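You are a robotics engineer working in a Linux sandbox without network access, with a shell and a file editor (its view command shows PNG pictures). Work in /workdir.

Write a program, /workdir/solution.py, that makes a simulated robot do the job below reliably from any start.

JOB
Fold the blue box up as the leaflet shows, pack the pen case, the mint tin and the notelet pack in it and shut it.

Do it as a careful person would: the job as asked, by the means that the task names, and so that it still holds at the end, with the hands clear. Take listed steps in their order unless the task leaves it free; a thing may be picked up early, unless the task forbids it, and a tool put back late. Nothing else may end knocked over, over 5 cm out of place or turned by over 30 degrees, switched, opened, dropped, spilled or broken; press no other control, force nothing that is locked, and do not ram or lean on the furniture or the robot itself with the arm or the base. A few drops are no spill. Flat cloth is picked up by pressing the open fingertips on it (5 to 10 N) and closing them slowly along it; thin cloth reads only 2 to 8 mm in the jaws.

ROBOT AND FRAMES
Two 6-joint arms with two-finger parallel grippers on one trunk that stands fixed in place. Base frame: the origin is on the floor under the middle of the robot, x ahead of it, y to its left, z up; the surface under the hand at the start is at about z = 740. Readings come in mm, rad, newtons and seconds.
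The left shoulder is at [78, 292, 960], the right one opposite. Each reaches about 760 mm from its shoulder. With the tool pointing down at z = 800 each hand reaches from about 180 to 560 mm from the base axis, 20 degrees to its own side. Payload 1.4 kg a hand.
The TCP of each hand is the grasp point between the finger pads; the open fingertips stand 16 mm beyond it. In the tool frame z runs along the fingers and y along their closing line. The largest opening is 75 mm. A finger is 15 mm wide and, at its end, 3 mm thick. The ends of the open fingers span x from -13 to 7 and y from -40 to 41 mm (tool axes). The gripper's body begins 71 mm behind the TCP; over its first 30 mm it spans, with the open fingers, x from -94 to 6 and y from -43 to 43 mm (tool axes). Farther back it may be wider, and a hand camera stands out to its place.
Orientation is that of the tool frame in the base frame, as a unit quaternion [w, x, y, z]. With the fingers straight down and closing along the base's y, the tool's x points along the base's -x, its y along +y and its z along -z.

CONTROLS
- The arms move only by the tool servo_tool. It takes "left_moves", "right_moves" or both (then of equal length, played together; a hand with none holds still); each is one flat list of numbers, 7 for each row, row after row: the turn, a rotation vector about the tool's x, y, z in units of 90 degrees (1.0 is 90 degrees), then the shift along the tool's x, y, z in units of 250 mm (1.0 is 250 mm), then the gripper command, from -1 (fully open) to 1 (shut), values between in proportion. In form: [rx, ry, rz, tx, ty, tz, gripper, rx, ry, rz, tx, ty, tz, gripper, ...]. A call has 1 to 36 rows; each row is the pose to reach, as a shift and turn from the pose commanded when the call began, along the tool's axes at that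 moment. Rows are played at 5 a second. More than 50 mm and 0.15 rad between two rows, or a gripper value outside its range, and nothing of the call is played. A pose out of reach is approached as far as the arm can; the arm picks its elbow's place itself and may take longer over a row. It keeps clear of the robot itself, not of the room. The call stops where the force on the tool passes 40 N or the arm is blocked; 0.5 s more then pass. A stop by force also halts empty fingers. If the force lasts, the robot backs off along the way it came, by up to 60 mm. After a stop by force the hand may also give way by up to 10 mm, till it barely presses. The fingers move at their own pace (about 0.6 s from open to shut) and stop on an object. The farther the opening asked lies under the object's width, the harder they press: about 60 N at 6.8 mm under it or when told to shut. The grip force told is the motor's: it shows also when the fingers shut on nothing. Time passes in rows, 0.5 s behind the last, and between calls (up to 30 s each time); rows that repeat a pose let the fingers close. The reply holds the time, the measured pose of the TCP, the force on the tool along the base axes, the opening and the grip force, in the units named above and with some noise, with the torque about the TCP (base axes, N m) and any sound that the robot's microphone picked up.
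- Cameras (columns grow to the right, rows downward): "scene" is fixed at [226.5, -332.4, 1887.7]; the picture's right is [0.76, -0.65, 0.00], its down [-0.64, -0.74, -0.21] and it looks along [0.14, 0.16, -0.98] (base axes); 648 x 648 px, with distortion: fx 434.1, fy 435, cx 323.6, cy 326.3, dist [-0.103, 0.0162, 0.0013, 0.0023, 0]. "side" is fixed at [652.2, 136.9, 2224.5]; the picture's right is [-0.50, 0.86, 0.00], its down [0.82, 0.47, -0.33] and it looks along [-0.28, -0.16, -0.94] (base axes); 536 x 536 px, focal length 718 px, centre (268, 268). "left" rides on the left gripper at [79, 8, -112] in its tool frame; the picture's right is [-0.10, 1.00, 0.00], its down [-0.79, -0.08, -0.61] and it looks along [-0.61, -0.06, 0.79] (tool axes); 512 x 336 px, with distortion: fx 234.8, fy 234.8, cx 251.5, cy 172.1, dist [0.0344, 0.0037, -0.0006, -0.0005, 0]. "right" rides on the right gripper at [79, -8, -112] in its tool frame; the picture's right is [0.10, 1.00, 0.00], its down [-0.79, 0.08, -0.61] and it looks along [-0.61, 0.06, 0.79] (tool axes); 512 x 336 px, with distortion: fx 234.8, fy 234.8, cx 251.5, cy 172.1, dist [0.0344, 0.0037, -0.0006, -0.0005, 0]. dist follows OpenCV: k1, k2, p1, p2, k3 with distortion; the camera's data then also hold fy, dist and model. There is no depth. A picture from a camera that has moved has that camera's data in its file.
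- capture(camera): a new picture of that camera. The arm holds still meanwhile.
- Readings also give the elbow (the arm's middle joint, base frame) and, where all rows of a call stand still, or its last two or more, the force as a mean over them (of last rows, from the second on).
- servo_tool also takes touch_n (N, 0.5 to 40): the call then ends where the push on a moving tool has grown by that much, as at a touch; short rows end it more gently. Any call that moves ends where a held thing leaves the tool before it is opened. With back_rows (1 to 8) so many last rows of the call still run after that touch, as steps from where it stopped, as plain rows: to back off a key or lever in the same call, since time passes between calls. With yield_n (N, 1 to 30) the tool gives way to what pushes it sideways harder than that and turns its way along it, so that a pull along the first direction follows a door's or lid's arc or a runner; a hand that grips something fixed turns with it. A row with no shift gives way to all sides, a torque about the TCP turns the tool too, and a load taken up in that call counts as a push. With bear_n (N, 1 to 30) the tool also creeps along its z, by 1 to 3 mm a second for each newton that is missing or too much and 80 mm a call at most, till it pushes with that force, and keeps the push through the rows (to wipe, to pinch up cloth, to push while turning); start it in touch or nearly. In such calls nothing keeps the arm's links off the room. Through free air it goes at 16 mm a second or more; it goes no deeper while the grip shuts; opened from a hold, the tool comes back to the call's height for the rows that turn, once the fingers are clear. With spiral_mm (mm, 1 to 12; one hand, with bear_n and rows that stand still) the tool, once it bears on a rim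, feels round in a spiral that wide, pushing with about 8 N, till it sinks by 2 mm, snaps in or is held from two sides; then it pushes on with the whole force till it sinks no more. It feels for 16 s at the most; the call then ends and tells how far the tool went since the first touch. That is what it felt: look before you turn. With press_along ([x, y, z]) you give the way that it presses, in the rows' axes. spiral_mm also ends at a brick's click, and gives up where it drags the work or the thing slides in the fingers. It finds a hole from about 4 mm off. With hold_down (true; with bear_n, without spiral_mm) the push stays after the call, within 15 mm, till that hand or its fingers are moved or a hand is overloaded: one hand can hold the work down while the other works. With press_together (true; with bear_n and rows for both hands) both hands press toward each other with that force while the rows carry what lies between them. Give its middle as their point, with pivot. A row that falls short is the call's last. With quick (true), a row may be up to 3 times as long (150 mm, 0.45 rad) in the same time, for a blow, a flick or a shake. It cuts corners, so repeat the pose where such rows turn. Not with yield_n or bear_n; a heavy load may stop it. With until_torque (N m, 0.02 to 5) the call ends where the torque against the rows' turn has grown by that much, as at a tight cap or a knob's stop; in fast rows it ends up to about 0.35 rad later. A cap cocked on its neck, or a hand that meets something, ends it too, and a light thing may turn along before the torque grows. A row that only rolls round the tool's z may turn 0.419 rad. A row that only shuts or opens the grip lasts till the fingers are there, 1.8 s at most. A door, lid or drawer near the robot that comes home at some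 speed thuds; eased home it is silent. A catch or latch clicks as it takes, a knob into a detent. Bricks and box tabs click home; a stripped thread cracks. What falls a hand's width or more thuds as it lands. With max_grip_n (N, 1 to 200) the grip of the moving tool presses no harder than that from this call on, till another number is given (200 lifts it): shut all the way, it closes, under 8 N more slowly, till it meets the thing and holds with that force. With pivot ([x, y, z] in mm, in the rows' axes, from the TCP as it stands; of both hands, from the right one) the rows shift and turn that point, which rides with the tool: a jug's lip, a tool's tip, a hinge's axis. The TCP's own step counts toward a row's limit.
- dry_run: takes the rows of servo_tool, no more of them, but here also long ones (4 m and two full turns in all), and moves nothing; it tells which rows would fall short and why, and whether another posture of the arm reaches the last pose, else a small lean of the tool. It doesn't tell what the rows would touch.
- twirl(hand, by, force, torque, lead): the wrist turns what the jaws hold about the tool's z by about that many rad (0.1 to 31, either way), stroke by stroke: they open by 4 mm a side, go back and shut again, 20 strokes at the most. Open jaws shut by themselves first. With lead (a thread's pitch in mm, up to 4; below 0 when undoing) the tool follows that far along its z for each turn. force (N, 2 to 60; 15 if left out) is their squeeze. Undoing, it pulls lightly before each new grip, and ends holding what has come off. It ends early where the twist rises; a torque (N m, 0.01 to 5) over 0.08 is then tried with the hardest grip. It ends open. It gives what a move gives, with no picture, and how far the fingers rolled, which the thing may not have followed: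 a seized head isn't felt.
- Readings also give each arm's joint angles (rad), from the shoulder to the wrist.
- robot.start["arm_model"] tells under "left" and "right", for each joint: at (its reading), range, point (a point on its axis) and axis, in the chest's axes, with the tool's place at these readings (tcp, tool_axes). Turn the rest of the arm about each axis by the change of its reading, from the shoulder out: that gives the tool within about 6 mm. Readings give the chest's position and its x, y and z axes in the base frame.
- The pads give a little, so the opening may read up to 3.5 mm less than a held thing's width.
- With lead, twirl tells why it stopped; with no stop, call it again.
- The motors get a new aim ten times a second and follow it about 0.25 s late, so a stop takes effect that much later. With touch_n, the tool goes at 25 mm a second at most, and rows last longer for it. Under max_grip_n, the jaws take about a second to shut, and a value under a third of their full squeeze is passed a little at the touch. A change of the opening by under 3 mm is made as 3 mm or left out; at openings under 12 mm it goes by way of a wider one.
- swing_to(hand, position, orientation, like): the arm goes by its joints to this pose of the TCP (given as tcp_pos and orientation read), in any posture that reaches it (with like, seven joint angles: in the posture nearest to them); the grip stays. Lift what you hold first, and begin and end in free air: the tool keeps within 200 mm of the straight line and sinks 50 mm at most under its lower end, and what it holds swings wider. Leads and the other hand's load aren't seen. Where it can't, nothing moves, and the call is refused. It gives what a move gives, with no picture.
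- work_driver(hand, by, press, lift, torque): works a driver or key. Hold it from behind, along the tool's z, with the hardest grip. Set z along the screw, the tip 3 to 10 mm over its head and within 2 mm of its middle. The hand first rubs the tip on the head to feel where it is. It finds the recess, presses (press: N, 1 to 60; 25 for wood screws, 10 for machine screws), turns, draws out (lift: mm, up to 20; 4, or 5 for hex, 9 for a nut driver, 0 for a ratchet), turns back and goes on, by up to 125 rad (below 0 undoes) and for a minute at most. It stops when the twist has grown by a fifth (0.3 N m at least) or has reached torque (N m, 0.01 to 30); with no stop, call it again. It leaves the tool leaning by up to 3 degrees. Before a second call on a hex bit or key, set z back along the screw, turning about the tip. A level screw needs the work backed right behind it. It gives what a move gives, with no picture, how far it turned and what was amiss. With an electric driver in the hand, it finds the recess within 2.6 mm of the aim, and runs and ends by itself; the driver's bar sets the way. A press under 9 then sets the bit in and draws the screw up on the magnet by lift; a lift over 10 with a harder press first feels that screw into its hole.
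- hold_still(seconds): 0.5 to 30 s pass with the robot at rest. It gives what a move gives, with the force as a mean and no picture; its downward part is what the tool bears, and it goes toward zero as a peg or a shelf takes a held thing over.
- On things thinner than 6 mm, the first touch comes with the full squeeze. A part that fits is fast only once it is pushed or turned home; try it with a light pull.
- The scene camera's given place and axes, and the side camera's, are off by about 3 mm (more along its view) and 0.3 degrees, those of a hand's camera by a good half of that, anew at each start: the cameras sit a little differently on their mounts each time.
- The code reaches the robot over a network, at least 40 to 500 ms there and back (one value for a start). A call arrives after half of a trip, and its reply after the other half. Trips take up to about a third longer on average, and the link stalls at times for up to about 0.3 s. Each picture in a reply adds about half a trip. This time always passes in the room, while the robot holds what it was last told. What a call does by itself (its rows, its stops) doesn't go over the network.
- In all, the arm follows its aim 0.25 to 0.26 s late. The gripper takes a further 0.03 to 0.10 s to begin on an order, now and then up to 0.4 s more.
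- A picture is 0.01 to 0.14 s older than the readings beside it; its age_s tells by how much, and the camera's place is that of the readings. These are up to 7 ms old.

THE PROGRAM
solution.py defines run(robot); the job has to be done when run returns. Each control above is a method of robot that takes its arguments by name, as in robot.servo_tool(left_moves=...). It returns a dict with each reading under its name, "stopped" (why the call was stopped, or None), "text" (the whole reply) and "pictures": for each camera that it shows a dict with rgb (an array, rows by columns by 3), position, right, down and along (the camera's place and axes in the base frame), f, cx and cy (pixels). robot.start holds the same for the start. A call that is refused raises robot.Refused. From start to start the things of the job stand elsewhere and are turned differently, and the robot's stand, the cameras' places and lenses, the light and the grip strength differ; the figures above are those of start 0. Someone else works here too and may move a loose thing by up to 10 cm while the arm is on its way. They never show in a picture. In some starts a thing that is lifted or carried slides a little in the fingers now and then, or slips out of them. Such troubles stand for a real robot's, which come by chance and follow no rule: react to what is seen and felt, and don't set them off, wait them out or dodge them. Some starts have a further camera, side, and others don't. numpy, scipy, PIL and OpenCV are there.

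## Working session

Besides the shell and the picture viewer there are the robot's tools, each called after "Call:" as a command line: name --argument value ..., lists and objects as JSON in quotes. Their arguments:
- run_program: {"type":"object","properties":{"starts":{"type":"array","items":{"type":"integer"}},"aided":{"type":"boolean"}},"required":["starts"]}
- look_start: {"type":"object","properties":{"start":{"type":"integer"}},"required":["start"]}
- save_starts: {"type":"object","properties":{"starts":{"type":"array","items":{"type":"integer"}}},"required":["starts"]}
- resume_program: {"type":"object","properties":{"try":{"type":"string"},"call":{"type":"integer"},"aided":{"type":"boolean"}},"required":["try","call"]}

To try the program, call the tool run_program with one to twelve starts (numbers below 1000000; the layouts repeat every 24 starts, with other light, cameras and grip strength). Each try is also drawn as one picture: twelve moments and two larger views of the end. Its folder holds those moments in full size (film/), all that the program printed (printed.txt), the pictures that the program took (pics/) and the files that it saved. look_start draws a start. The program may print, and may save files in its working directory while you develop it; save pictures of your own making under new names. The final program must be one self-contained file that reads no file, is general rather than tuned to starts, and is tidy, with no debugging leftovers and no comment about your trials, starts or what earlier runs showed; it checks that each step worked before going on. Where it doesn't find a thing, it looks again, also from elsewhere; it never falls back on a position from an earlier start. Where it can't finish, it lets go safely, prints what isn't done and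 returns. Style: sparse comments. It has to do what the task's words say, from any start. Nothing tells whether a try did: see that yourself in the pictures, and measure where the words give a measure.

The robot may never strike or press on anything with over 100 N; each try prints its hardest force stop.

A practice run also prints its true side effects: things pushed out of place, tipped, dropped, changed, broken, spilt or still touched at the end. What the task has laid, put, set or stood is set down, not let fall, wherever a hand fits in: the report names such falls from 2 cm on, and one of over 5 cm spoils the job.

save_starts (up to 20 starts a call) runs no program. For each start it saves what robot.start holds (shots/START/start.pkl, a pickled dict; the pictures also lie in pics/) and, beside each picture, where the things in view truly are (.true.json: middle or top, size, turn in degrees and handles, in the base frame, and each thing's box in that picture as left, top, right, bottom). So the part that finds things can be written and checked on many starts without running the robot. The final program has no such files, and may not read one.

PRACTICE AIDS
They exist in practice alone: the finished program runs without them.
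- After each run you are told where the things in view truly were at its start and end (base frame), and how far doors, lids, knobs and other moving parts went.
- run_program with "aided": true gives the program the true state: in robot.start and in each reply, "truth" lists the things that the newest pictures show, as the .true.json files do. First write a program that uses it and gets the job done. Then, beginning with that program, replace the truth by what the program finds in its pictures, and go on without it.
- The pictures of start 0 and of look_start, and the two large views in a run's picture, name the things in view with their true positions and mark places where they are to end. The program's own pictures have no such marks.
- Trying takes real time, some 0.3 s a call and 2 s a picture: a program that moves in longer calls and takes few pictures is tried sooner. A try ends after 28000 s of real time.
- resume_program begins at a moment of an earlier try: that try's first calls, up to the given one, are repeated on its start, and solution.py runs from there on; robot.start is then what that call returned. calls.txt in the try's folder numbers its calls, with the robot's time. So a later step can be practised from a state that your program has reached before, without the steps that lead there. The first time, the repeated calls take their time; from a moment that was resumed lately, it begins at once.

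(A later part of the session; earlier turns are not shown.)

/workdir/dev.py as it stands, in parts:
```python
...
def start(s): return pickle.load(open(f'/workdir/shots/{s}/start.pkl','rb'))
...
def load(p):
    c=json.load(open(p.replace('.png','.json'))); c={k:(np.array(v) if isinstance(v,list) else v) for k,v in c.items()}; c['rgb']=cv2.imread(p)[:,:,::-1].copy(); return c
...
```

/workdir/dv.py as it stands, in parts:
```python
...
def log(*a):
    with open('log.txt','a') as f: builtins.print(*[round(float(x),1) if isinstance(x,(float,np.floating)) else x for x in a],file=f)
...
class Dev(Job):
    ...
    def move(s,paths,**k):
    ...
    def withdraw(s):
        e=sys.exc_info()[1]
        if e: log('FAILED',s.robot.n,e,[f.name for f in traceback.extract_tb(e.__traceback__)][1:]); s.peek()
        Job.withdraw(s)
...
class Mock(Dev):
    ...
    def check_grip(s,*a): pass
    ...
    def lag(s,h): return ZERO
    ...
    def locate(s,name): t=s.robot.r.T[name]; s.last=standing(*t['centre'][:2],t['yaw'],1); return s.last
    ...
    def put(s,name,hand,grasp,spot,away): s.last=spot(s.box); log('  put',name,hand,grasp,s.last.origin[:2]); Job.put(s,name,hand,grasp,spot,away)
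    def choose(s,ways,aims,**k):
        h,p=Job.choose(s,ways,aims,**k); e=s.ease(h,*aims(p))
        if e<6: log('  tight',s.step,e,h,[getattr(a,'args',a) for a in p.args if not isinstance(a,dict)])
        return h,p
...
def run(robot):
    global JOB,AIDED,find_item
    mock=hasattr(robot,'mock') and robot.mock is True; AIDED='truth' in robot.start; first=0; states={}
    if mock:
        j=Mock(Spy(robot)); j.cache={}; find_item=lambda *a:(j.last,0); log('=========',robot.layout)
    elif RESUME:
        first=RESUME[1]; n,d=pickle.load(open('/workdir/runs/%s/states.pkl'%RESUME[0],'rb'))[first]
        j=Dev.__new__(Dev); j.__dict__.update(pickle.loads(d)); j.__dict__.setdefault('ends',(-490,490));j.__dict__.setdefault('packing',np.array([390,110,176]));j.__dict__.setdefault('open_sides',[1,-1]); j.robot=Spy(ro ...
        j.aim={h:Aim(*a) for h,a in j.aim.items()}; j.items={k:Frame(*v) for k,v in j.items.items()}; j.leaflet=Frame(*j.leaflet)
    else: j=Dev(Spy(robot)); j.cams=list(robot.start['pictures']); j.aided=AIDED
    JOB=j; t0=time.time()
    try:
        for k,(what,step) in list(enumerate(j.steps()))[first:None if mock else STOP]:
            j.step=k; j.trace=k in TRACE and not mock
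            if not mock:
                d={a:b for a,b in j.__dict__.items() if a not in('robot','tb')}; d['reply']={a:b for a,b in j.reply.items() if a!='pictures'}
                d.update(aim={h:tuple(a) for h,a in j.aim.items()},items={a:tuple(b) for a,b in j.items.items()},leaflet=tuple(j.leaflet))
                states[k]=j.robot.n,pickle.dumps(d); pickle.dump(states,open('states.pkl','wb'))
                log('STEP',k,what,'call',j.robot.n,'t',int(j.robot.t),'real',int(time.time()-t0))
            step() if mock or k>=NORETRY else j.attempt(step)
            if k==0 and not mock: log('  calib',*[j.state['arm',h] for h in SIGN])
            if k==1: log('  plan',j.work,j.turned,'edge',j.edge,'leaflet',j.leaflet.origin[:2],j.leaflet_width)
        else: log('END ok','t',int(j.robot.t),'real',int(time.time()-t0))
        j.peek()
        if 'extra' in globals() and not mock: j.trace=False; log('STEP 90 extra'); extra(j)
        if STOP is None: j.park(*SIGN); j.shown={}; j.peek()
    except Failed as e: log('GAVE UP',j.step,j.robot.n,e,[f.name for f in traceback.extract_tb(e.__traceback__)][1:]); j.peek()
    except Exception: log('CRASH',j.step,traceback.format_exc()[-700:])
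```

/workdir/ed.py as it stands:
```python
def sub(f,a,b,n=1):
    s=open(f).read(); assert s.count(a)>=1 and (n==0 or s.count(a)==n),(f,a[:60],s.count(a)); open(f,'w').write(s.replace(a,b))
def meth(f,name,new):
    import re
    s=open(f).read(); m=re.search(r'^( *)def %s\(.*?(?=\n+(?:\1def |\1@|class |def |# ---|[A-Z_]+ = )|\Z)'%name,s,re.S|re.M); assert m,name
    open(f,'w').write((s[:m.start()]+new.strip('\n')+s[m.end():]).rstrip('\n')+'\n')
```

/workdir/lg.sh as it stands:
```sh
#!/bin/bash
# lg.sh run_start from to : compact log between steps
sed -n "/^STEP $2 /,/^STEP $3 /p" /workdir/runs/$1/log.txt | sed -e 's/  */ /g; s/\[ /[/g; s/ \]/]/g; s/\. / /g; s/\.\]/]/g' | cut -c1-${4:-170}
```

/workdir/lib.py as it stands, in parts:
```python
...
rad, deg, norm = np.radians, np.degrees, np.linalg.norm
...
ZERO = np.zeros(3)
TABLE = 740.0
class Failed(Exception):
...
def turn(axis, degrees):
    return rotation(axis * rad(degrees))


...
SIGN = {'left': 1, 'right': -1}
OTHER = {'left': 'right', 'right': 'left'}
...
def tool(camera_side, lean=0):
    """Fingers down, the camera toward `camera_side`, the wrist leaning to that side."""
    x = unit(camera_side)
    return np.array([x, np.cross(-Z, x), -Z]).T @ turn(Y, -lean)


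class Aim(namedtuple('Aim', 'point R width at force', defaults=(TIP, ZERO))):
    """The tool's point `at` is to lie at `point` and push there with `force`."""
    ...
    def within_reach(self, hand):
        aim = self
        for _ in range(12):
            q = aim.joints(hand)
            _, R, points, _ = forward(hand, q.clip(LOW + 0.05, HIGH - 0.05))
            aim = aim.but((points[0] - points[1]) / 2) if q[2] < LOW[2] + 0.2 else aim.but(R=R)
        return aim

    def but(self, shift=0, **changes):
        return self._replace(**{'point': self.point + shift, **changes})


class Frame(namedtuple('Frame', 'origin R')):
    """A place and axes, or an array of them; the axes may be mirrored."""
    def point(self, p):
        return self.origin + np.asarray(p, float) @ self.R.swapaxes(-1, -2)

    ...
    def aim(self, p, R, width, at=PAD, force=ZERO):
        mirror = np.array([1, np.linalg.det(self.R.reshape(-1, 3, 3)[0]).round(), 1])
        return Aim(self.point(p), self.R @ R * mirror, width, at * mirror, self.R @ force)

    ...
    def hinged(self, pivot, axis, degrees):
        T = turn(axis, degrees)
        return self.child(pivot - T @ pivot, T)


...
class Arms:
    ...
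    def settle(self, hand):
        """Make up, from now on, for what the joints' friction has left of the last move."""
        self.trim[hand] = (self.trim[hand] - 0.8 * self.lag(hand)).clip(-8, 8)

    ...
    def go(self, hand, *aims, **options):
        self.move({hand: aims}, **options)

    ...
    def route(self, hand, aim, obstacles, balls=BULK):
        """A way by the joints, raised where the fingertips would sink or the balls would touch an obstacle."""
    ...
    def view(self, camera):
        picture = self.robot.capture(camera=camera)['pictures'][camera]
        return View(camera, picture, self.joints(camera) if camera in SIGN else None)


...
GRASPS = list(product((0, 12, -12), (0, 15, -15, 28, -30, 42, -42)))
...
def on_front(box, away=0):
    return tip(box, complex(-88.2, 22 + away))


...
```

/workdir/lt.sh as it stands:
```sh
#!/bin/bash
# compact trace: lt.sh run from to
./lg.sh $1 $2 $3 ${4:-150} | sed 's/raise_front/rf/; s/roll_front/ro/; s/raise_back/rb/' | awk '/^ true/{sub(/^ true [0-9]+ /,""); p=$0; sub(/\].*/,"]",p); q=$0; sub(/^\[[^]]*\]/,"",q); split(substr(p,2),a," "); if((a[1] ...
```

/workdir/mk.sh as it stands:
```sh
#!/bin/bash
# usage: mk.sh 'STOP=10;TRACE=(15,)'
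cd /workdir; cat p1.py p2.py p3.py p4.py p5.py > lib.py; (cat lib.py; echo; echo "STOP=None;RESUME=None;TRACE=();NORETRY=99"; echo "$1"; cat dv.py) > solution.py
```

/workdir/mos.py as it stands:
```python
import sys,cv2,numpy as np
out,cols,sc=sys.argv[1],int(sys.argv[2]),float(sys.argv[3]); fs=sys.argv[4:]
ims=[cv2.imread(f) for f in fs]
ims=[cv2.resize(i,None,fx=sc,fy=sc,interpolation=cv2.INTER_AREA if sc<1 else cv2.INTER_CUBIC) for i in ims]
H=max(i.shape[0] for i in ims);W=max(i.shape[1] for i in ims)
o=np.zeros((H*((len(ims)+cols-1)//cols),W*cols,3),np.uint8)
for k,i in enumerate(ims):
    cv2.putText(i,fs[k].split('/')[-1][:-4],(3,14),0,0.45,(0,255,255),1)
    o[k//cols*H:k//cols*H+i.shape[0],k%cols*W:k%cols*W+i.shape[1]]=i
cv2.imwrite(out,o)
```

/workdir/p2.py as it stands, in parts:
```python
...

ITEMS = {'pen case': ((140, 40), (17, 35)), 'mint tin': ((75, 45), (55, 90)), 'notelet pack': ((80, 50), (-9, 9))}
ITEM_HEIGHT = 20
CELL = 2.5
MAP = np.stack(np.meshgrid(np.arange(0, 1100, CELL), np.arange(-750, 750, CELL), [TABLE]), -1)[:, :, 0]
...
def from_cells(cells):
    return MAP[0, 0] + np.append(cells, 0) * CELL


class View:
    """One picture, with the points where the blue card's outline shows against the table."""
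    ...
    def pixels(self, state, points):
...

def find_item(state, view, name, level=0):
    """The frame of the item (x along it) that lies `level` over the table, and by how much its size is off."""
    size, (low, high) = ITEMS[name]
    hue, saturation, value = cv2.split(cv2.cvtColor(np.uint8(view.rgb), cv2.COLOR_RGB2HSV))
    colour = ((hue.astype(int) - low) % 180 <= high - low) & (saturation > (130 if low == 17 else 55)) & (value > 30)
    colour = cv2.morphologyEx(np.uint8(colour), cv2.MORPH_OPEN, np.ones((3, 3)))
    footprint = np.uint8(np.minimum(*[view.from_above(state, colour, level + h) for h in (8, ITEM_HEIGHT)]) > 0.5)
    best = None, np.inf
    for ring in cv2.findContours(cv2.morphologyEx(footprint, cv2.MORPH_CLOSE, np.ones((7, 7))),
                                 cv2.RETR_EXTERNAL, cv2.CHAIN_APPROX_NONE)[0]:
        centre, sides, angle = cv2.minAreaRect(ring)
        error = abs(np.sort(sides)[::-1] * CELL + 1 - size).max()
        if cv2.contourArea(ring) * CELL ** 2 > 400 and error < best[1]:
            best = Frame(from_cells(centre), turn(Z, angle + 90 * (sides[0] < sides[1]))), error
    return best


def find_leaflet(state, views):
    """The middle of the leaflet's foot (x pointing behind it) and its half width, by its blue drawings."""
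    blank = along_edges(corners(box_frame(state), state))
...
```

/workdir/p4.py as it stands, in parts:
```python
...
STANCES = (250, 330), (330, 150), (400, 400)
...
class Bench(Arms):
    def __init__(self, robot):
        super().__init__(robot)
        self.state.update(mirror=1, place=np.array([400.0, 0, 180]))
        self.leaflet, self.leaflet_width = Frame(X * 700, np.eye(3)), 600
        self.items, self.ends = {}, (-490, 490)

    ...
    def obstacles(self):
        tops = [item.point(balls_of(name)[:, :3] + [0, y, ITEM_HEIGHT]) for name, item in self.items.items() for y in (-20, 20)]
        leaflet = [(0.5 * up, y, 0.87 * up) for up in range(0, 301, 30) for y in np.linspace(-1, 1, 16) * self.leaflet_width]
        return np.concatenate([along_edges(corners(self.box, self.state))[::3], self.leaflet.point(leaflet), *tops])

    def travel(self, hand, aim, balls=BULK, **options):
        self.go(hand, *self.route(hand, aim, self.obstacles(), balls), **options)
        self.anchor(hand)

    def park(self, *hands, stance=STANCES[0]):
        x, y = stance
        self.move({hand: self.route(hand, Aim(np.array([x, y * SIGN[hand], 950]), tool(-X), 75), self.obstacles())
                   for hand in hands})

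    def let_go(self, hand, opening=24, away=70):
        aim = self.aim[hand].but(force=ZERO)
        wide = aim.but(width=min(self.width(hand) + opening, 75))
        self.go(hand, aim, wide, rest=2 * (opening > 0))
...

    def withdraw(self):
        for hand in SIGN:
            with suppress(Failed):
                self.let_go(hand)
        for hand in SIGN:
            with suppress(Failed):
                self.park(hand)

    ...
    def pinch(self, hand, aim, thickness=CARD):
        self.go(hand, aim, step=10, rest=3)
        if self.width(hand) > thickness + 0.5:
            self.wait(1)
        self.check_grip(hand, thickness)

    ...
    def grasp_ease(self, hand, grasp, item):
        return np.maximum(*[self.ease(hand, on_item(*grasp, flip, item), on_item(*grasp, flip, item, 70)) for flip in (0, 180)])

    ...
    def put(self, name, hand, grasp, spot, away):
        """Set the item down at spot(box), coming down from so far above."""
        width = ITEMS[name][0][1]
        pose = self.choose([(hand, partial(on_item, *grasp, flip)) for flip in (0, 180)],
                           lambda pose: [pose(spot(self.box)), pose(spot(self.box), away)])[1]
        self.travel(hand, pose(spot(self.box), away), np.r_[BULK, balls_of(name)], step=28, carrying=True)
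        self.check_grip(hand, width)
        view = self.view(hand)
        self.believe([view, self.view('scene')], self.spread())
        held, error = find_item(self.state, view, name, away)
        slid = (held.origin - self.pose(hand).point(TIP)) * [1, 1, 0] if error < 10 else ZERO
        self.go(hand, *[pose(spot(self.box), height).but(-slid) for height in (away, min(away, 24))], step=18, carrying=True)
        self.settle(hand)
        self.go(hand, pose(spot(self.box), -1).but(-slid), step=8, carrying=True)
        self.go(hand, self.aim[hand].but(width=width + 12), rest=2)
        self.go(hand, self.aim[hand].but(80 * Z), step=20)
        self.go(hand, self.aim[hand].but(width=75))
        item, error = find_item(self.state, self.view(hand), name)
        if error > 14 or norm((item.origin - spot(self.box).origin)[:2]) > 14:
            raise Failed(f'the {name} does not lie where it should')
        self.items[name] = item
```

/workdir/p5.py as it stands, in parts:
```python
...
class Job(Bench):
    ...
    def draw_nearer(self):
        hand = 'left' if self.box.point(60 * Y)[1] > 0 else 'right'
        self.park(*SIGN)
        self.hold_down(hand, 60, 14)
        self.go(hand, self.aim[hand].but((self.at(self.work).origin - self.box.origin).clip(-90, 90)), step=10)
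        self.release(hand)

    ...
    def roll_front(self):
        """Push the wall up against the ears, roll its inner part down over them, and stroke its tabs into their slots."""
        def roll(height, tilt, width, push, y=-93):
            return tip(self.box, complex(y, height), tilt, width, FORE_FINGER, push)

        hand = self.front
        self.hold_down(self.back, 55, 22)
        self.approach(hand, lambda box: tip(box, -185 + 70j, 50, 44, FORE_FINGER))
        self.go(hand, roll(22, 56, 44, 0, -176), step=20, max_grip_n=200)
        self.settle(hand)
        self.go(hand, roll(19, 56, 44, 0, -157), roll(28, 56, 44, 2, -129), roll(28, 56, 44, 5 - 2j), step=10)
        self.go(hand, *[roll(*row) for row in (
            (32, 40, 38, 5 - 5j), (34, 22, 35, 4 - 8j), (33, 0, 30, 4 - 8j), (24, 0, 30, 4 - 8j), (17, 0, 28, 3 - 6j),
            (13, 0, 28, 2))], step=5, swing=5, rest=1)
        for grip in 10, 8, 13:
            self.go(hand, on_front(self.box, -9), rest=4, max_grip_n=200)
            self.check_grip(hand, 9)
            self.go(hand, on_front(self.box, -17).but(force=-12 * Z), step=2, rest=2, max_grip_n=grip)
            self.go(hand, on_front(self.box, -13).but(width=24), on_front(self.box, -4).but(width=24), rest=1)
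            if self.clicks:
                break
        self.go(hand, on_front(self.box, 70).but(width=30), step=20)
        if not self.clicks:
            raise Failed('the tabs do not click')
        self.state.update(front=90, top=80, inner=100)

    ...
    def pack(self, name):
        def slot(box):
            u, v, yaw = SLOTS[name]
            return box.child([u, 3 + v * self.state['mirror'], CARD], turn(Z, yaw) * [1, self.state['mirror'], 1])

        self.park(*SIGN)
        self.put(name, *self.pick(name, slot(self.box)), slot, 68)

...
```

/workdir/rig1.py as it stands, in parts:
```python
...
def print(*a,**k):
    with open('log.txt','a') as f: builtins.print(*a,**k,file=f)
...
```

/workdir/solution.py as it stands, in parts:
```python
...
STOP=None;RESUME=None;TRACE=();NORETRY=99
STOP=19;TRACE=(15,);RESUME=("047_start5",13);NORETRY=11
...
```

```bash
cd /workdir && ./lt.sh 052_start5 13 99
```

```text
STEP 13 fold the inner wall down call 457 t 0 real 0
 look 0.96 460 [390.8 -4.6 174.8] err [-1.1 10 1.2] front=30 top=52 inner=12(0) s+=85 e++=89 e+-=89 s-=87 e-+=88 e--=88
 462 ro l at [13 -186.7 23.8] lag [-2.7 -1.1 1.8] F [4 3 2] w 43.4 0
 463 ro l at [16.8 -103.1 24.8] lag [2.9 -0.4 -3.2] F [0 -6 2] w 43.6 1
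 !! 464 ['stopped in row 18 (left hand): the held thing left the tool; the commanded pose is now the measured one']
 465 ro l at [16.3 -99.7 23.4] lag [2.3 2.9 10.4] F [1 -3 7] w 27.9 3
 466 ro l at [15.9 -93.5 23.7] lag [2 4.4 10.7] F [3 -3 8] w 12.4 58
 467 ro l at [16 -94.3 17.3] lag [2.2 3.6 12.3] F [2 -2 18] w 13.7 13
 468 ro l at [12.8 -90.8 15.5] lag [-1 7 -2.5] F [-1 1 -2] w 23.9 1
 469 ro l at [13.8 -95.9 14.9] lag [-0 1.9 1.9] F [-2 1 3] w 8.5 59
 !! 470 ['heard: click, click']
 470 ro l at [15 -96.7 1.8] lag [1.1 1.1 -3.2] F [-1 -1 9] w 9.4 4
 471 ro l at [16 -95.9 14.5] lag [2.2 2 -3.5] F [-1 0 -2] w 23.6 0
 472 ro l at [14.4 -96.5 88.5] lag [0.6 1.4 -3.5] F [0 0 -1] w 29.5 0
STEP 14 lock the front wall call 472 t 659 real 45
 look 0.96 479 [390.8 -5 174.7] err [-0.4 9.4 1.3] front=89 top=83 inner=96 s+=89 s-=89
 481 lock_front l at [2.9 -96.7 60.9] lag [-0.3 0.6 2.9] F [2 -1 0] w 0.0 46
 482 lock_front l at [5.2 -95.2 47.6] lag [2.1 -1.5 -3.4] F [1 -2 23] w 0.0 45
STEP 15 fold the back wall up call 484 t 677 real 68
 look 0.96 487 [390.8 -5 174.7] err [0.7 8.9 1.1] top=89 inner=90
 491 pinch l at [12.4 -96.4 21.3] lag [0.7 0.5 -0.7] F [1 -1 0] w 8.6 59
 492 hold_tray l at [12.8 -96.4 20.9] lag [1.1 0.6 -1.1] F [-4 2 5] w 8.6 59 => [390.6 -7 174.7]
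 495 drag l at [12.7 -98.4 21.2] lag [1 0.6 -0.8] F [-4 3 1] w 8.6 59 => 
 498 drag l at [15 -130.9 21.3] lag [-0.6 3.2 -0.7] F [-1 3 1] w 8.6 59 => [391 25 174.5]
 501 drag l at [17.3 -134.8 21.2] lag [-0.3 2.5 -0.8] F [-4 2 -1] w 8.6 60 => [391.2 61.2 174.7]
 504 drag l at [16.4 -132.4 21.5] lag [-1.3 4 -0.5] F [-6 2 0] w 8.6 60 => [391 95.8 174.3]
 look 0.90 508 [391 95.8 174.3] err [-2.2 9.5 1.3]
 511 rb l at [15.5 -107 21.4] lag [0.2 -4 -1.1] F [-2 0 1] w 8.6 59 => [391.8 103 174.6] tilt=13 back=-2
 515 rb r at [4.6 404.4 65.6] lag [-1.6 1.4 -0.4] F [1 -1 1] w 74.9 0 => 
 519 rb r at [7.5 298.1 65.5] lag [-0.6 1.2 -2] F [-3 2 0] w 74.9 0 => 
 523 rb l at [16.3 -93.7 20] lag [1.5 -3.1 -2] F [1 -1 4] w 8.6 59 => [391 99.7 174.3] tilt=1 lid=10
 527 rb r at [7 255.4 127.3] lag [0.2 2.3 -6.6] F [1 1 -3] w 75.1 1 =>  lid=14
 531 rb r at [8.9 173.6 193.6] lag [0.2 5.3 -4] F [6 3 -2] w 75.1 0 =>  back=54
 534 rb r at [9.5 101.4 211.4] lag [-0.9 5.1 -2.4] F [4 4 -3] w 75.1 0 =>  back=76 lid=12
 537 rb r at [11.4 28.8 198.6] lag [-0.7 8 -2.2] F [5 8 -3] w 75.1 0 =>  back=90 lid=20 => 
 543 rb r at [9.5 81.1 212.6] lag [-1.3 0.5 -1.8] F [-5 -3 1] w 74.9 0 =>  back=81 lid=14
 546 rb r at [7.6 159.4 199.4] lag [-1.4 -1.3 -1.7] F [-1 -1 0] w 74.9 0 =>  back=62 lid=10
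 549 rb r at [6.5 228.8 157.4] lag [-0.9 -1.3 -1.4] F [-4 -1 2] w 74.9 0 =>  lid=7
 553 rb r at [4.1 267.8 123.3] lag [-2.4 -0.2 1.2] F [3 -1 1] w 74.9 0 => 
 557 rb r at [7 331 159.4] lag [1.9 0.9 -4.7] F [-3 0 0] w 74.9 0 =>  back=42
 look 0.87 563 [391 99.8 174.3] err [-3.4 9.2 1.3]
STEP 16 fold a wing in call 563 t 739 real 217
 564 hold_tray l at [15.4 -97.5 20.4] lag [-0.9 -0.8 -1.6] F [-4 1 7] w 8.6 60
 565 drag l at [-74.2 -98.3 21.9] lag [0.8 1.2 -0.1] F [3 0 0] w 8.6 59
 look 0.97 568 [440.4 97.2 148.8] err [-2.3 10 1.1] back=38
 572 pinch l at [19 -95.4 21.9] lag [0.1 -0.1 -0.1] F [-1 -1 -1] w 8.6 59
 573 hold_tray l at [20.3 -96.9 20.2] lag [1.4 -1.5 -1.8] F [2 1 8] w 8.6 59
 look 0.88 576 [440.4 96.9 148.8] err [-3.5 10 1.1] inner=92
 580 pinch r at [112.4 217.1 133.4] lag [0.4 0.3 -1.9] F [-1 1 0] w 7.4 7 => [439.8 96.9 148.7] w+=23
 585 crease r at [78.5 215.1 133.8] lag [-0.6 -0.5 -1.9] F [-1 -1 1] w 2.3 31 => [438.4 97.4 147.8] flap=-3 w+=149
 590 crease r at [91.2 209.9 140.3] lag [0.4 -0.2 -2.4] F [0 -2 0] w 26.3 0
 591 crease r at [89.9 275.1 202.1] lag [1.4 -0.5 -5] F [0 0 -2] w 26.3 0
 look 0.92 593 [438.6 97 148] err [-2.3 8.9 1] w+=89(102)
STEP 17 fold a wing in call 593 t 785 real 309
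 594 hold_tray l at [19.4 -96.2 21.2] lag [1.1 -1.9 -0.8] F [-1 -1 6] w 8.6 59
 look 0.93 597 [438.6 97.1 148] err [-1.2 8.7 0.6]
 601 pinch r at [-105.7 216.9 129.8] lag [-0.7 -0 -1.9] F [4 2 0] w 2.9 13
 602 crease r at [-75.9 220.2 127.6] lag [-3 3.3 -4.5] F [-2 1 2] w 2.3 31 =>  flap=-11 w-=151
 607 crease r at [-94.4 209.1 135.6] lag [-0.4 1.3 -3.7] F [1 1 0] w 26.3 0
 608 crease r at [-94.8 276.3 194.4] lag [1.2 1.2 -7.7] F [1 -1 -2] w 26.3 0
 look 0.96 610 [437 97.3 147] err [-1.2 9.8 1.2] flap=-1 w-=90(94)
STEP 18 fold the flap in call 610 t 818 real 379
 612 hold_tray l at [20.5 -95.9 20.7] lag [2.4 -0.3 -1.3] F [2 1 6] w 8.6 60
 613 drag l at [95 -58.9 21.6] lag [-2.9 -1.6 -0.4] F [-2 -1 0] w 8.6 59
 look 0.92 616 [395.8 101 174] err [-2.7 7.9 1]
 620 pinch l at [15.6 -95.2 21.6] lag [0.5 0.4 -0.4] F [-1 0 1] w 8.6 60
 621 hold_tray l at [15.9 -95.3 21.2] lag [0.8 0.3 -0.8] F [-5 1 6] w 8.6 59
 look 0.87 624 [395.1 99 174] err [-2.9 6.9 1]
 628 pinch r at [10.3 255.9 157.3] lag [1.3 -0.6 -1.7] F [1 2 1] w 10.4 0 => [395.1 99 174] flap=9
 633 crease r at [10.1 275.6 93.4] lag [1.4 -1 -1.3] F [4 6 2] w 2.3 31 =>  back=18 flap=133
 638 crease r at [11.1 245.7 153.8] lag [0.3 -0.1 -4] F [-1 -2 0] w 26.3 0
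 639 crease r at [11.6 222 203.4] lag [0.5 3.4 -2.2] F [2 6 -2] w 26.3 0
 look 0.89 641 [396 99.7 174.3] err [-5.2 8.2 0.9] flap=79(84)
END ok t 868 real 464 =>  top=87 back=30
```

```bash
cd /workdir && python3 - <<'E'
from ed import *
sub('p5.py',"""            (13, 0, 28, 2))], step=5, swing=5, rest=1)
        for grip in 10, 8, 13:
            self.go(hand, on_front(self.box, -9), rest=4, max_grip_n=200)
            self.check_grip(hand, 9)
""","""            (8, 0, 28, 2 - 8j))], step=5, swing=5, rest=1)
        for away, grip in (-13, 10), (-9, 10), (-9, 8), (-12, 13):
            self.go(hand, on_front(self.box, away), rest=4, max_grip_n=200)
""")
sub('p5.py',"(17, 0, 28, 3 - 6j)","(16, 0, 28, 3 - 8j)")
sub('dv.py',"        else: log('END ok'","        else:\n            if not mock and STOP: save(STOP)\n            log('END ok',j.robot.n")
sub('dv.py',"""                d={a:b for a,b in j.__dict__.items() if a not in('robot','tb')}; d['reply']={a:b for a,b in j.reply.items() if a!='pictures'}
                d.update(aim={h:tuple(a) for h,a in j.aim.items()},items={a:tuple(b) for a,b in j.items.items()},leaflet=tuple(j.leaflet))
                states[k]=j.robot.n,pickle.dumps(d); pickle.dump(states,open('states.pkl','wb'))
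""","                save(k)\n")
sub('dv.py',"    JOB=j; t0=time.time()\n","""    JOB=j; t0=time.time()
    def save(k):
        d={a:b for a,b in j.__dict__.items() if a not in('robot','tb')}; d['reply']={a:b for a,b in j.reply.items() if a!='pictures'}
        d.update(aim={h:tuple(a) for h,a in j.aim.items()},items={a:tuple(b) for a,b in j.items.items()},leaflet=tuple(j.leaflet))
        states[k]=j.robot.n,pickle.dumps(d); pickle.dump(states,open('states.pkl','wb'))
""")
E
./mk.sh 'STOP=None;TRACE=(22,);RESUME=("052_start5",18);NORETRY=11'
```

```text
(no output)
```

Call:
resume_program --try "052_start5" --call 610 --aided true

```text
start 5: the program ran to its end; ended at 896 s after 52 calls; force stops 0; side effects: none; picture: runs/053_start5/film.png
truly, at the start (base frame, mm): blue box middle [517.0, 112.0, 741.0], turned 159.0 degrees; pen case middle [464.0, -366.0, 750.0], turned 134.0 degrees; blue box inside top [516.0, 110.0, 743.0], turned 159.0 degrees; mint tin middle [541.0, 385.0, 750.0], turned 83.0 degrees; notelet pack middle [374.0, 408.0, 749.0], turned -35.0 degrees; blue box right lid wing middle [331.0, -62.0, 741.0], turned to 0.0 degrees (shut 90.0, open 0.0); blue box right back ear middle [363.0, 48.0, 741.0], turned to 0.0 degrees (shut 90.0, open 0.0); blue box right side middle [404.0, 155.0, 741.0], turned to 0.0 degrees (shut 90.0, open 0.0); blue box right front ear middle [447.0, 265.0, 741.0], turned to -0.0 degrees (shut 90.0, open 0.0); blue box lid middle [435.0, -99.0, 741.0], turned to 0.0 degrees (shut 90.0, open 0.0); blue box back wall middle [475.0, 4.0, 741.0], turned to -0.0 degrees (shut 90.0, open 0.0); blue box lid flap middle [397.0, -198.0, 741.0], turned to 0.0 degrees (shut 90.0, open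 0.0); blue box front wall middle [559.0, 219.0, 741.0], turned to -0.0 degrees (shut 90.0, open 0.0); blue box wall top middle [569.0, 245.0, 741.0], turned to -0.0 degrees (shut 90.0, open 0.0); blue box inner wall middle [578.0, 270.0, 741.0], turned to 0.0 degrees (shut 90.0, open 0.0); blue box left lid wing middle [537.0, -142.0, 741.0], turned to 0.0 degrees (shut 90.0, open 0.0)
truly, at the end (base frame, mm): blue box middle [395.0, 99.0, 741.0], turned 174.0 degrees; pen case middle [382.0, 60.0, 753.0], turned 174.0 degrees; blue box inside top [395.0, 98.0, 743.0], turned 174.0 degrees; mint tin middle [541.0, 385.0, 750.0], turned 83.0 degrees; notelet pack middle [374.0, 408.0, 749.0], turned -35.0 degrees; blue box right back ear middle [317.0, 18.0, 766.0], turned to 88.8 degrees (shut 90.0, open 0.0); blue box back wall middle [384.0, -13.0, 754.0], turned to 30.2 degrees (shut 90.0, open 0.0); blue box left back ear middle [456.0, 4.0, 766.0], turned to 88.1 degrees (shut 90.0, open 0.0); blue box right side middle [299.0, 109.0, 766.0], turned to 89.1 degrees (shut 90.0, open 0.0); blue box left side middle [491.0, 90.0, 766.0], turned to 89.1 degrees (shut 90.0, open 0.0); blue box wall top middle [404.0, 188.0, 790.0], turned to 87.0 degrees (shut 90.0, open 0.0); blue box inner wall middle [403.0, 184.0, 766.0], turned to 92.1 degrees (shut 90.0, open 0.0); blue box front wall middle [404.0, 191.0, 766.0], turned to 89.4 degrees (shut 90.0, open 0.0); blue box lid middle [375.0, -102.0, 817.0], turned to 6.6 degrees (shut 90.0, open 0.0); blue box right lid wing middle [284.0, -85.0, 834.0], turned to 88.7 degrees (shut 90.0, open 0.0); blue box left lid wing middle [468.0, -103.0, 834.0], turned to 89.6 degrees (shut 90.0, open 0.0)
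truly, parts that move: blue box right lid wing turns from 90 (shut) to 0 (open) degrees: 0 at the start, 0 to 149.2 on the way, 88.7 at the end; blue box right back ear turns from 90 (shut) to 0 (open) degrees: 0 at the start, 0 to 89.1 on the way, 88.8 at the end; blue box right side turns from 90 (shut) to 0 (open) degrees: 0 at the start, 0 to 90.5 on the way, 89.1 at the end; blue box right front ear turns from 90 (shut) to 0 (open) degrees: -0 at the start, -0 to 92.2 on the way, 89.6 at the end; blue box lid turns from 90 (shut) to 0 (open) degrees: 0 at the start, -1 to 19.7 on the way, 6.6 at the end; blue box back wall turns from 90 (shut) to 0 (open) degrees: -0 at the start, -2.1 to 41.5 on the way, 30.2 at the end; blue box lid flap turns from 90 (shut) to 0 (open) degrees: 0 at the start, -11 to 132.5 on the way, 78.6 at the end; blue box front wall turns from 90 (shut) to 0 (open) degrees: -0 at the start, -0 to 90.6 on the way, 89.4 at the end
```

```bash
cd /workdir && ./lt.sh 053_start5 19 99
```

```text
STEP 19 pack the pen case call 644 t 869 real 111
 item 647 pen case right 0 [491 -397.1] 29.7 e 22.1 true [473.0, -408.0, 750.0] 29.0 0
 648 pick r at [-144.4 485.8 38.2] lag [0.3 1.2 3.5] F [1 1 1] w 66.1 0
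 649 pick r at [-145.7 485 11.5] lag [-1 0.4 0.9] F [0 1 2] w 66.1 0
 650 pick r at [-145.7 485.2 11] lag [-1 0.6 0.4] F [0 1 0] w 40.0 33
 651 pick r at [-141 482.8 23] lag [3.8 -1.8 -7.7] F [2 0 -2] w 40.0 34
 look 0.97 654 [395 99.4 174.3] err [-0.8 13 0.1] back=30
 item 654 pen case right 68 [344 66.9] 175.9 e 64.0 true [380.0, 56.0, 818.0] 174.0 1
 655 put r at [1.2 31.4 41.2] lag [-0.8 -0.7 3.6] F [-2 -5 0] w 39.8 33
 656 put r at [3 32.3 15.5] lag [1 0.1 2.8] F [4 8 2] w 39.8 33
 657 put r at [1.9 31.5 14.2] lag [-0 -0.6 1.5] F [0 0 0] w 51.8 0
 658 put r at [3 33.5 84.5] lag [1.1 1.4 -8.1] F [2 5 -1] w 51.8 0
 659 put r at [2 32.9 87.1] lag [-0 0.7 -5.5] F [-1 -1 0] w 74.9 0
 item 660 pen case right 0 [399.6 67.3] 174.1 e 25.2 true [382.0, 60.0, 753.0] 174.0 0
GAVE UP 19 660 the pen case does not lie where it should ['pack', 'put'] => [395 99.4 174.3]
```

```bash
cd /workdir && p=runs/053_start5/pics; ls $p/*.png | tr '\n' ' ' | sed 's/runs.053_start5.pics.//g'; python3 mos.py /tmp/a.png 2 1.2 $(ls $p/*right.png | tail -4)
```

```text
664_scene.png 669_left.png 670_scene.png 677_right.png 678_scene.png 684_side.png 685_left.png 686_right.png 689_side.png 690_left.png 691_right.png 694_right.png 695_scene.png 701_right.png 707_right.png 708_scene.png 714_right.png 715_side.png 716_right.png 
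```

View /tmp/a.png

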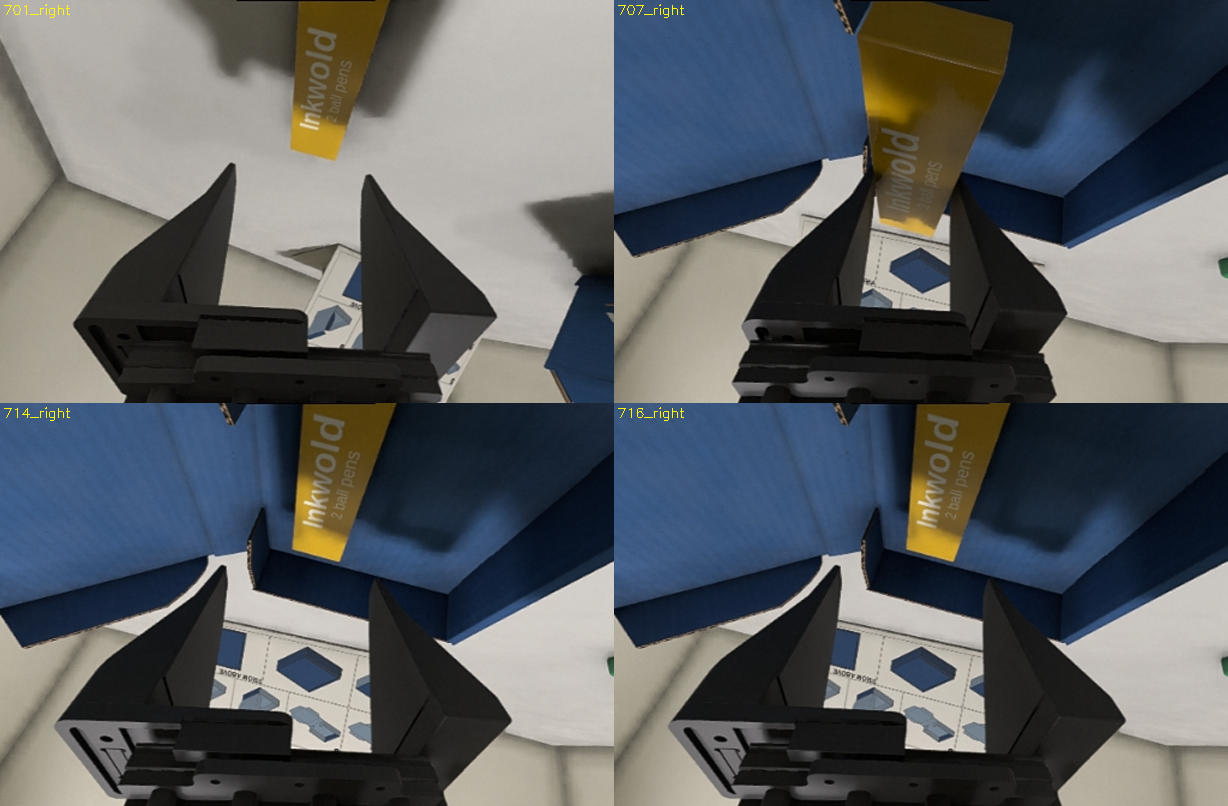

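```bash
cd /workdir && cat q3.py | head -30; cat ag.py | head -30; ls shots | tr '\n' ' '
```

```text
from q2 import *
import q2
def show(name,e):
    e=e.reshape(len(yaws),len(xs),len(ys)); print(name.ljust(13)+'|'.join(('%d'%a).center(len(ys)) for a in yaws[1:6]))
    for i,x in list(enumerate(xs))[::-1][2:]:
        print(x,'|'.join(''.join('.' if v<0 else str(min(9,int(v/2))) for v in e[k,i,::-1]) for k in range(6)))
s=1
o={(h,cam,l,v):ease(h,[wall(s,t,cam,l,v=v) for t in(85,105,125,148)]+[wall(s,88,cam,l,r=80,v=v)]) for h in SIGN for cam in(1,-1) for l in(-15,15,30,45) for v in(-50,0,50)}
print(sorted([(float(round((v>3).mean(),2)),k) for k,v in o.items()])[-8:]); show('near',np.max(list(o.values()),0))
E=[]
for s in(1,-1):
    for e,h in((1,'right'),(-1,'left')):
        opt=list(product((1,-1),(-15,0,12,30)))
        f=lambda a,b:np.array([ease(h,[ear(s,e,t,f,l) for t in np.linspace(a,b,7)]) for f,l in opt])
        one=f(0,149);two=np.minimum(f(0,90).max(0),f(48,149).max(0)); print(s,e,(one>3).mean(1)*100,(two>3).mean()); E.append(two)
        if s==1: show('ear %d %d'%(s,e),two)
show('far ears',np.minimum(*E[2:]))
import pickle,sys,glob,numpy as np,cv2
import lib
from lib import *
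np.set_printoptions(precision=1,suppress=True,linewidth=200)
def looks(run):
    f=open('runs/%s/looks.pkl'%run,'rb')
    while 1:
        try: yield pickle.load(f)
        except EOFError: return
def views(recs): return [View(c,{**p,'rgb':cv2.imdecode(p['rgb'],1)},j) for n,c,p,j in recs]
def bench(run):
    d=pickle.loads(pickle.load(open('runs/%s/states.pkl'%run,'rb'))[2][1]); b=Bench.__new__(Bench); b.__dict__.update(d); b.leaflet=Frame(*b.leaflet); b.__dict__.setdefault('ends',(-490,490)); return b
def counts(b,state,vs,offs):
    out=[]
    for view,off in zip(vs,offs):
        eye,R=view.frame(state); rays=view.rays@R.T
        spots=eye+rays*(eye[2]-TABLE)/(-rays[:,2:]).clip(0.01)
        ok=b.room(spots[:,None])>0
        places=along_edges(view.frame(state).local(corners(box_frame(state),state)))
        pix=places[:,:2]/places[:,2:].clip(20)*view.focal+view.centre+60
        mask=drawn(pix,np.array(view.blue.shape)+120,places[:,2]>20)
        ins=sample(mask,view.rays[:,:2]*view.focal+view.centre+60)>0
        out.append(((off<4).sum(),(ok&(off>=4)&ins).sum(),(ok&(off>=4)&~ins).sum()))
    return np.array(out)
if __name__=='__main__':
  rng=np.random.default_rng(0)
  for run in sys.argv[1:]:
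    b=bench(run); L=list(looks(run))
    for n,st,sp,recs,t in L[:1]+L[2::3]:
        vs=views(recs); s,offs=fit(st,vs,sp); c=counts(b,s,vs,offs); line='%s %d ok %.2f %.2f %s |'%(run[-7:],n,b.agreement(s,vs,offs),c[:,0].sum()/(c[:,[0,2]].sum()+8),c.ravel())
0 1 10 11 12 13 14 15 16 17 18 19 2 20 21 22 23 3 4 5 6 7 8 9 
```

```bash
cd /workdir && python3 - <<'E'
from ed import *
meth('p2.py','find_item','''
def find_item(state, view, name, level=0):
    """The frame of the item (x along it) that lies `level` over the table, and by how much its size is off."""
    size, (low, high), saturations = ITEMS[name]
    hue, saturation, value = cv2.split(cv2.cvtColor(np.uint8(view.rgb), cv2.COLOR_RGB2HSV))
    tinted = saturation * (((hue.astype(int) - low) % 180 <= high - low) & (value > 30))
    tinted = cv2.morphologyEx(tinted, cv2.MORPH_OPEN, np.ones((3, 3)))
    layers = [np.float32(view.pixels(state, MAP + (level + height) * Z)) for height in (8, ITEM_HEIGHT)]
    best = None, np.inf
    for doubt, least in enumerate(saturations):
        footprint = np.all([cv2.remap(np.float32(tinted > least), layer, None, cv2.INTER_LINEAR) > 0.5 for layer in layers], 0)
        for ring in cv2.findContours(cv2.morphologyEx(np.uint8(footprint), cv2.MORPH_CLOSE, np.ones((7, 7))),
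                                     cv2.RETR_EXTERNAL, cv2.CHAIN_APPROX_NONE)[0]:
            centre, sides, angle = cv2.minAreaRect(ring)
            error = abs(np.sort(sides)[::-1] * CELL + 1 - size).max() * (1 + doubt)
            if cv2.contourArea(ring) * CELL ** 2 > 400 and error < best[1]:
                best = Frame(from_cells(centre), turn(Z, angle + 90 * (sides[0] < sides[1]))), error
    return best
''')
sub('p2.py',"ITEMS = {'pen case': ((140, 40), (17, 35)), 'mint tin': ((75, 45), (55, 90)), 'notelet pack': ((80, 50), (-9, 9))}",
"""# Size, hues, and the least saturation without and with glare.
ITEMS = {'pen case': ((140, 40), (14, 35), (130, 70)),
         'mint tin': ((75, 45), (45, 90), (55, 30)),
         'notelet pack': ((80, 50), (-9, 9), (100, 55))}""")
E
./mk.sh ''; cat > it.py <<'E'
from ag import *
import json
st={}
rows=[]
for n in range(24):
    S=pickle.load(open('shots/%d/start.pkl'%n,'rb')); T={}
    for f in glob.glob('shots/%d/**/*.true.json'%n,recursive=True):
        d=json.load(open(f)); d=d if isinstance(d,list) else d.get('things',d)
        T.update({t['name']:t for t in d})
    line='%2d'%n
    for name in ITEMS:
        line+=' |'
        for c in('scene','side','left','right'):
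            if c not in S['pictures']: line+='      -'; continue
            it,e=find_item(st,View(c,S['pictures'][c]),name)
            d=norm(it.origin[:2]-T[name]['centre'][:2]) if it and name in T else -1
            line+=' %2d/%-3d'%(e,d) if e<45 else '      .'
    print(line)
E
python3 it.py
```

```text
 0 |  1/7    1/1        . 20/737 |  4/9    1/1        .      . |      .  3/3    3/5    3/23 
 1 |  2/6        .      . 42/28  |  1/5    0/5        . 16/60  |  1/6        .  2/14  23/63 
 2 |  1/11  23/6        .      . |  2/15  36/18   2/12       . |  3/14       .  3/10       .
 3 |  2/3    1/2        .      . |  2/6    0/4   12/13   1/42  | 11/1    1/3   16/24   2/60 
 4 |  4/3    1/6        . 39/14  |  0/2    1/6   24/22  27/95  |  2/2    1/6    6/17  13/70 
 5 |  0/5    1/3        .  3/12  |  1/5    0/3        .  3/47  |  1/5    0/3    3/14       .
 6 |  1/7    4/1        . 28/14  |  0/5        .      .  3/15  |  2/7    3/2        .  2/38 
 7 |  1/5    1/4        .      . |  0/4        .  2/2        . |  2/2   25/33   4/17   7/19 
 8 |  1/9    0/3        .      . |  1/7   40/25  30/19   2/15  |  2/7   36/23   1/7   31/43 
 9 |  2/6    4/3        .  0/21  |  1/6    6/4    3/27  15/43  |  2/6    9/6    5/22  13/31 
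10 | 38/18   1/2        .  2/23  |  0/8    1/5    2/22       . | 26/16   4/5        . 21/24 
11 |  1/3    2/0   15/34  17/33  |  0/9    1/2    0/13       . |  1/7    1/2   12/17   6/16 
12 |  1/6        -      .  8/53  |  0/3        -      . 19/63  |  3/7        -  1/19       .
13 |  1/9    2/3        .      . |  1/5    3/4   24/24  14/44  |  2/4    8/5    1/22       .
14 |  2/3    0/5        . 20/26  |  2/1    0/7        . 20/53  | 37/28   1/7    0/12       .
15 |  2/1    1/8        .      . |  0/6    0/7   31/51   6/46  | 29/22   1/6    6/28  15/22 
16 |  0/2    1/6        .  4/6   |  1/5    1/4   28/35   3/28  |  1/8    0/4    3/21   2/43 
17 |  1/6    1/1        .  3/29  |  0/5    1/2   17/10   2/42  | 29/26   3/2    7/4    6/39 
18 |  3/4    3/0        .  5/16  |  0/1    1/2        .  3/29  |  1/1    4/2   28/46       .
19 |      .      -      .      . |      .      -  0/24       . |  2/4        -  2/25       .
20 |  0/3    1/5        .      . | 33/15   1/2    1/8    2/22  |  1/10   3/2   27/17       .
21 |  1/2    1/3        . 16/48  |  1/3    1/2    4/30       . | 16/15   3/3    4/21  17/28 
22 |  0/10   0/3        .      . |  2/8    0/1   20/11       . |  0/7   41/25   1/8    8/9  
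23 |  6/6    2/4        .  9/50  |  1/7    0/4   18/26  17/53  |  4/6   27/20   2/12  13/32 
```

```bash
cd /workdir && python3 - <<'E'
from ed import *
meth('p4.py','pick','''
    def inspect(self, hand, name, over):
        """Look for the item from a little beside `over`, so that all of it is in the picture."""
        self.travel(hand, over.but(over.R[:, 0] * [20, 20, 0], width=75).within_reach(hand))
        item, error = find_item(self.state, self.view(hand), name)
        if error > 45:
            raise Failed(f'the {name} has gone')
        return item, error

    def pick(self, name, goal=None):
        """Take the item in a way that also suits its goal; returns the hand and its tilt and lean."""
        width = ITEMS[name][0][1]
        item = self.items.pop(name, None) or self.locate(name)
        for _ in range(4):
            hands = sorted(SIGN, key=lambda hand: -SIGN[hand] * item.origin[1])
            ways = [(hand, partial(on_item, *grasp, flip + skew))
                    for skew, grasp, hand, flip in product((0,) if goal else (0, 25, -25), GRASPS, hands, (0, 180))
                    if goal is None or self.grasp_ease(hand, grasp, goal) > 6]
            hand, pose = self.choose(ways, lambda pose: [pose(item), pose(item, 70)])
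            self.park(OTHER[hand])
            before, item = item, self.inspect(hand, name, pose(item, 70))[0]
            if norm(item.origin - before.origin) < 15 and abs(item.R[:, 0] @ before.R[:, 0]) > 0.95:
                break
        else:
            raise Failed(f'the {name} keeps moving')
        item = item.hinged(ZERO, Z, 180 * (item.R[:, 0] @ before.R[:, 0] < 0))
        self.go(hand, *[pose(item, away).but(width=width + 25) for away in (60, 24)], step=22, max_grip_n=35)
        self.settle(hand)
        self.go(hand, pose(item).but(width=width + 25), step=12)
        if self.lag(hand)[2] > 6:
            raise Failed(f'the fingers do not get round the {name}')
        self.pinch(hand, pose(item), width)
        self.laden = hand
        self.go(hand, pose(item, 20), step=12, carrying=True)
        return hand, pose.args[:2]
''')
sub('p4.py',"""        self.go(hand, self.aim[hand].but(width=width + 12), rest=2)
        self.go(hand, self.aim[hand].but(80 * Z), step=20)
        self.go(hand, self.aim[hand].but(width=75))
        item, error = find_item(self.state, self.view(hand), name)
        if error > 14 or norm((item.origin - spot(self.box).origin)[:2]) > 14:
            raise Failed(f'the {name} does not lie where it should')
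        self.items[name] = item
""","""        self.go(hand, self.aim[hand].but(width=width + 12), rest=2)
        self.laden = None
        self.go(hand, self.aim[hand].but(70 * Z), step=20)
        item, error = self.inspect(hand, name, pose(spot(self.box), 80))
        if norm((item.origin - spot(self.box).origin)[:2]) > 14 + error / 2:
            raise Failed(f'the {name} does not lie where it should')
        self.items[name] = spot(self.box)
""")
sub('p4.py',"""    def withdraw(self):
""","""    def withdraw(self):
        hand, self.laden = self.laden, None
        if hand and self.width(hand) > 15:
            with suppress(Failed):
                self.go(hand, self.aim[hand].but((TABLE + 5 - self.aim[hand].point[2]) * Z), step=5, touch_n=10)
""")
sub('p4.py',"self.items, self.ends = {}, (-490, 490)","self.items, self.ends, self.laden = {}, (-490, 490), None")
meth('p4.py','park','''
    def park(self, *hands, stance=STANCES[0]):
        aims = {hand: Aim(np.array([*stance, 950]) * [1, SIGN[hand], 1], tool(-X), 75) for hand in hands}
        paths = {hand: self.route(hand, aim, self.obstacles()) for hand, aim in aims.items()
                 if norm(aim.point - self.aim[hand].point) > 1}
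        if paths:
            self.move(paths)
''')
sub('dv.py',"j.__dict__.setdefault('ends',(-490,490));","j.__dict__.setdefault('ends',(-490,490));j.__dict__.setdefault('laden',None);")
sub('p5.py',"""        self.park(*SIGN)
        self.put(name, *self.pick(name, slot(self.box)), slot, 68)""","""        self.put(name, *self.pick(name, slot(self.box)), slot, 68)""")
E
./mk.sh 'STOP=None;TRACE=(22,);RESUME=("053_start5",19);NORETRY=11'
```

```text
(no output)
```

Call:
resume_program --try "053_start5" --call 644 --aided true

```text
start 5: the program ran to its end; ended at 915 s after 26 calls; force stops 0; side effects: none; picture: runs/054_start5/film.png
truly, at the start (base frame, mm): blue box middle [517.0, 112.0, 741.0], turned 159.0 degrees; pen case middle [464.0, -366.0, 750.0], turned 134.0 degrees; blue box inside top [516.0, 110.0, 743.0], turned 159.0 degrees; mint tin middle [541.0, 385.0, 750.0], turned 83.0 degrees; notelet pack middle [374.0, 408.0, 749.0], turned -35.0 degrees; blue box right lid wing middle [331.0, -62.0, 741.0], turned to 0.0 degrees (shut 90.0, open 0.0); blue box right back ear middle [363.0, 48.0, 741.0], turned to 0.0 degrees (shut 90.0, open 0.0); blue box right side middle [404.0, 155.0, 741.0], turned to 0.0 degrees (shut 90.0, open 0.0); blue box right front ear middle [447.0, 265.0, 741.0], turned to -0.0 degrees (shut 90.0, open 0.0); blue box lid middle [435.0, -99.0, 741.0], turned to 0.0 degrees (shut 90.0, open 0.0); blue box back wall middle [475.0, 4.0, 741.0], turned to -0.0 degrees (shut 90.0, open 0.0); blue box lid flap middle [397.0, -198.0, 741.0], turned to 0.0 degrees (shut 90.0, open 0.0); blue box front wall middle [559.0, 219.0, 741.0], turned to -0.0 degrees (shut 90.0, open 0.0); blue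 box wall top middle [569.0, 245.0, 741.0], turned to -0.0 degrees (shut 90.0, open 0.0); blue box inner wall middle [578.0, 270.0, 741.0], turned to 0.0 degrees (shut 90.0, open 0.0); blue box left lid wing middle [537.0, -142.0, 741.0], turned to 0.0 degrees (shut 90.0, open 0.0)
truly, at the end (base frame, mm): blue box middle [395.0, 99.0, 741.0], turned 174.0 degrees; pen case middle [389.0, 59.0, 753.0], turned 174.0 degrees; blue box inside top [395.0, 98.0, 743.0], turned 174.0 degrees; mint tin middle [474.0, 300.0, 750.0], turned 141.0 degrees; notelet pack middle [374.0, 408.0, 749.0], turned -35.0 degrees; blue box wall top middle [404.0, 188.0, 790.0], turned to 87.0 degrees (shut 90.0, open 0.0); blue box front wall middle [404.0, 191.0, 766.0], turned to 89.4 degrees (shut 90.0, open 0.0); blue box inner wall middle [403.0, 184.0, 766.0], turned to 92.1 degrees (shut 90.0, open 0.0); blue box left side middle [491.0, 90.0, 766.0], turned to 89.1 degrees (shut 90.0, open 0.0); blue box lid flap middle [369.0, -163.0, 887.0], turned to 78.6 degrees (shut 90.0, open 0.0); blue box right side middle [299.0, 109.0, 766.0], turned to 89.1 degrees (shut 90.0, open 0.0); blue box right lid wing middle [284.0, -84.0, 834.0], turned to 88.7 degrees (shut 90.0, open 0.0); blue box left back ear middle [456.0, 4.0, 766.0], turned to 88.1 degrees (shut 90.0, open 0.0); blue box lid middle [375.0, -102.0, 817.0], turned to 6.5 degrees (shut 90.0, open 0.0); blue box right back ear middle [317.0, 18.0, 766.0], turned to 88.8 degrees (shut 90.0, open 0.0); blue box back wall middle [384.0, -13.0, 754.0], turned to 30.2 degrees (shut 90.0, open 0.0)
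truly, parts that move: blue box right lid wing turns from 90 (shut) to 0 (open) degrees: 0 at the start, 0 to 88.7 on the way, 88.7 at the end; blue box right back ear turns from 90 (shut) to 0 (open) degrees: 0 at the start, 0 to 88.9 on the way, 88.8 at the end; blue box right side turns from 90 (shut) to 0 (open) degrees: 0 at the start, 0 to 89.2 on the way, 89.1 at the end; blue box right front ear turns from 90 (shut) to 0 (open) degrees: -0 at the start, -0 to -0 on the way, -0 at the end; blue box lid turns from 90 (shut) to 0 (open) degrees: 0 at the start, 0 to 6.6 on the way, 6.5 at the end; blue box back wall turns from 90 (shut) to 0 (open) degrees: -0 at the start, -0 to 37 on the way, 30.2 at the end; blue box lid flap turns from 90 (shut) to 0 (open) degrees: 0 at the start, -1.3 to 132.5 on the way, 78.6 at the end; blue box front wall turns from 90 (shut) to 0 (open) degrees: -0 at the start, -0 to 90 on the way, 89.4 at the end
```

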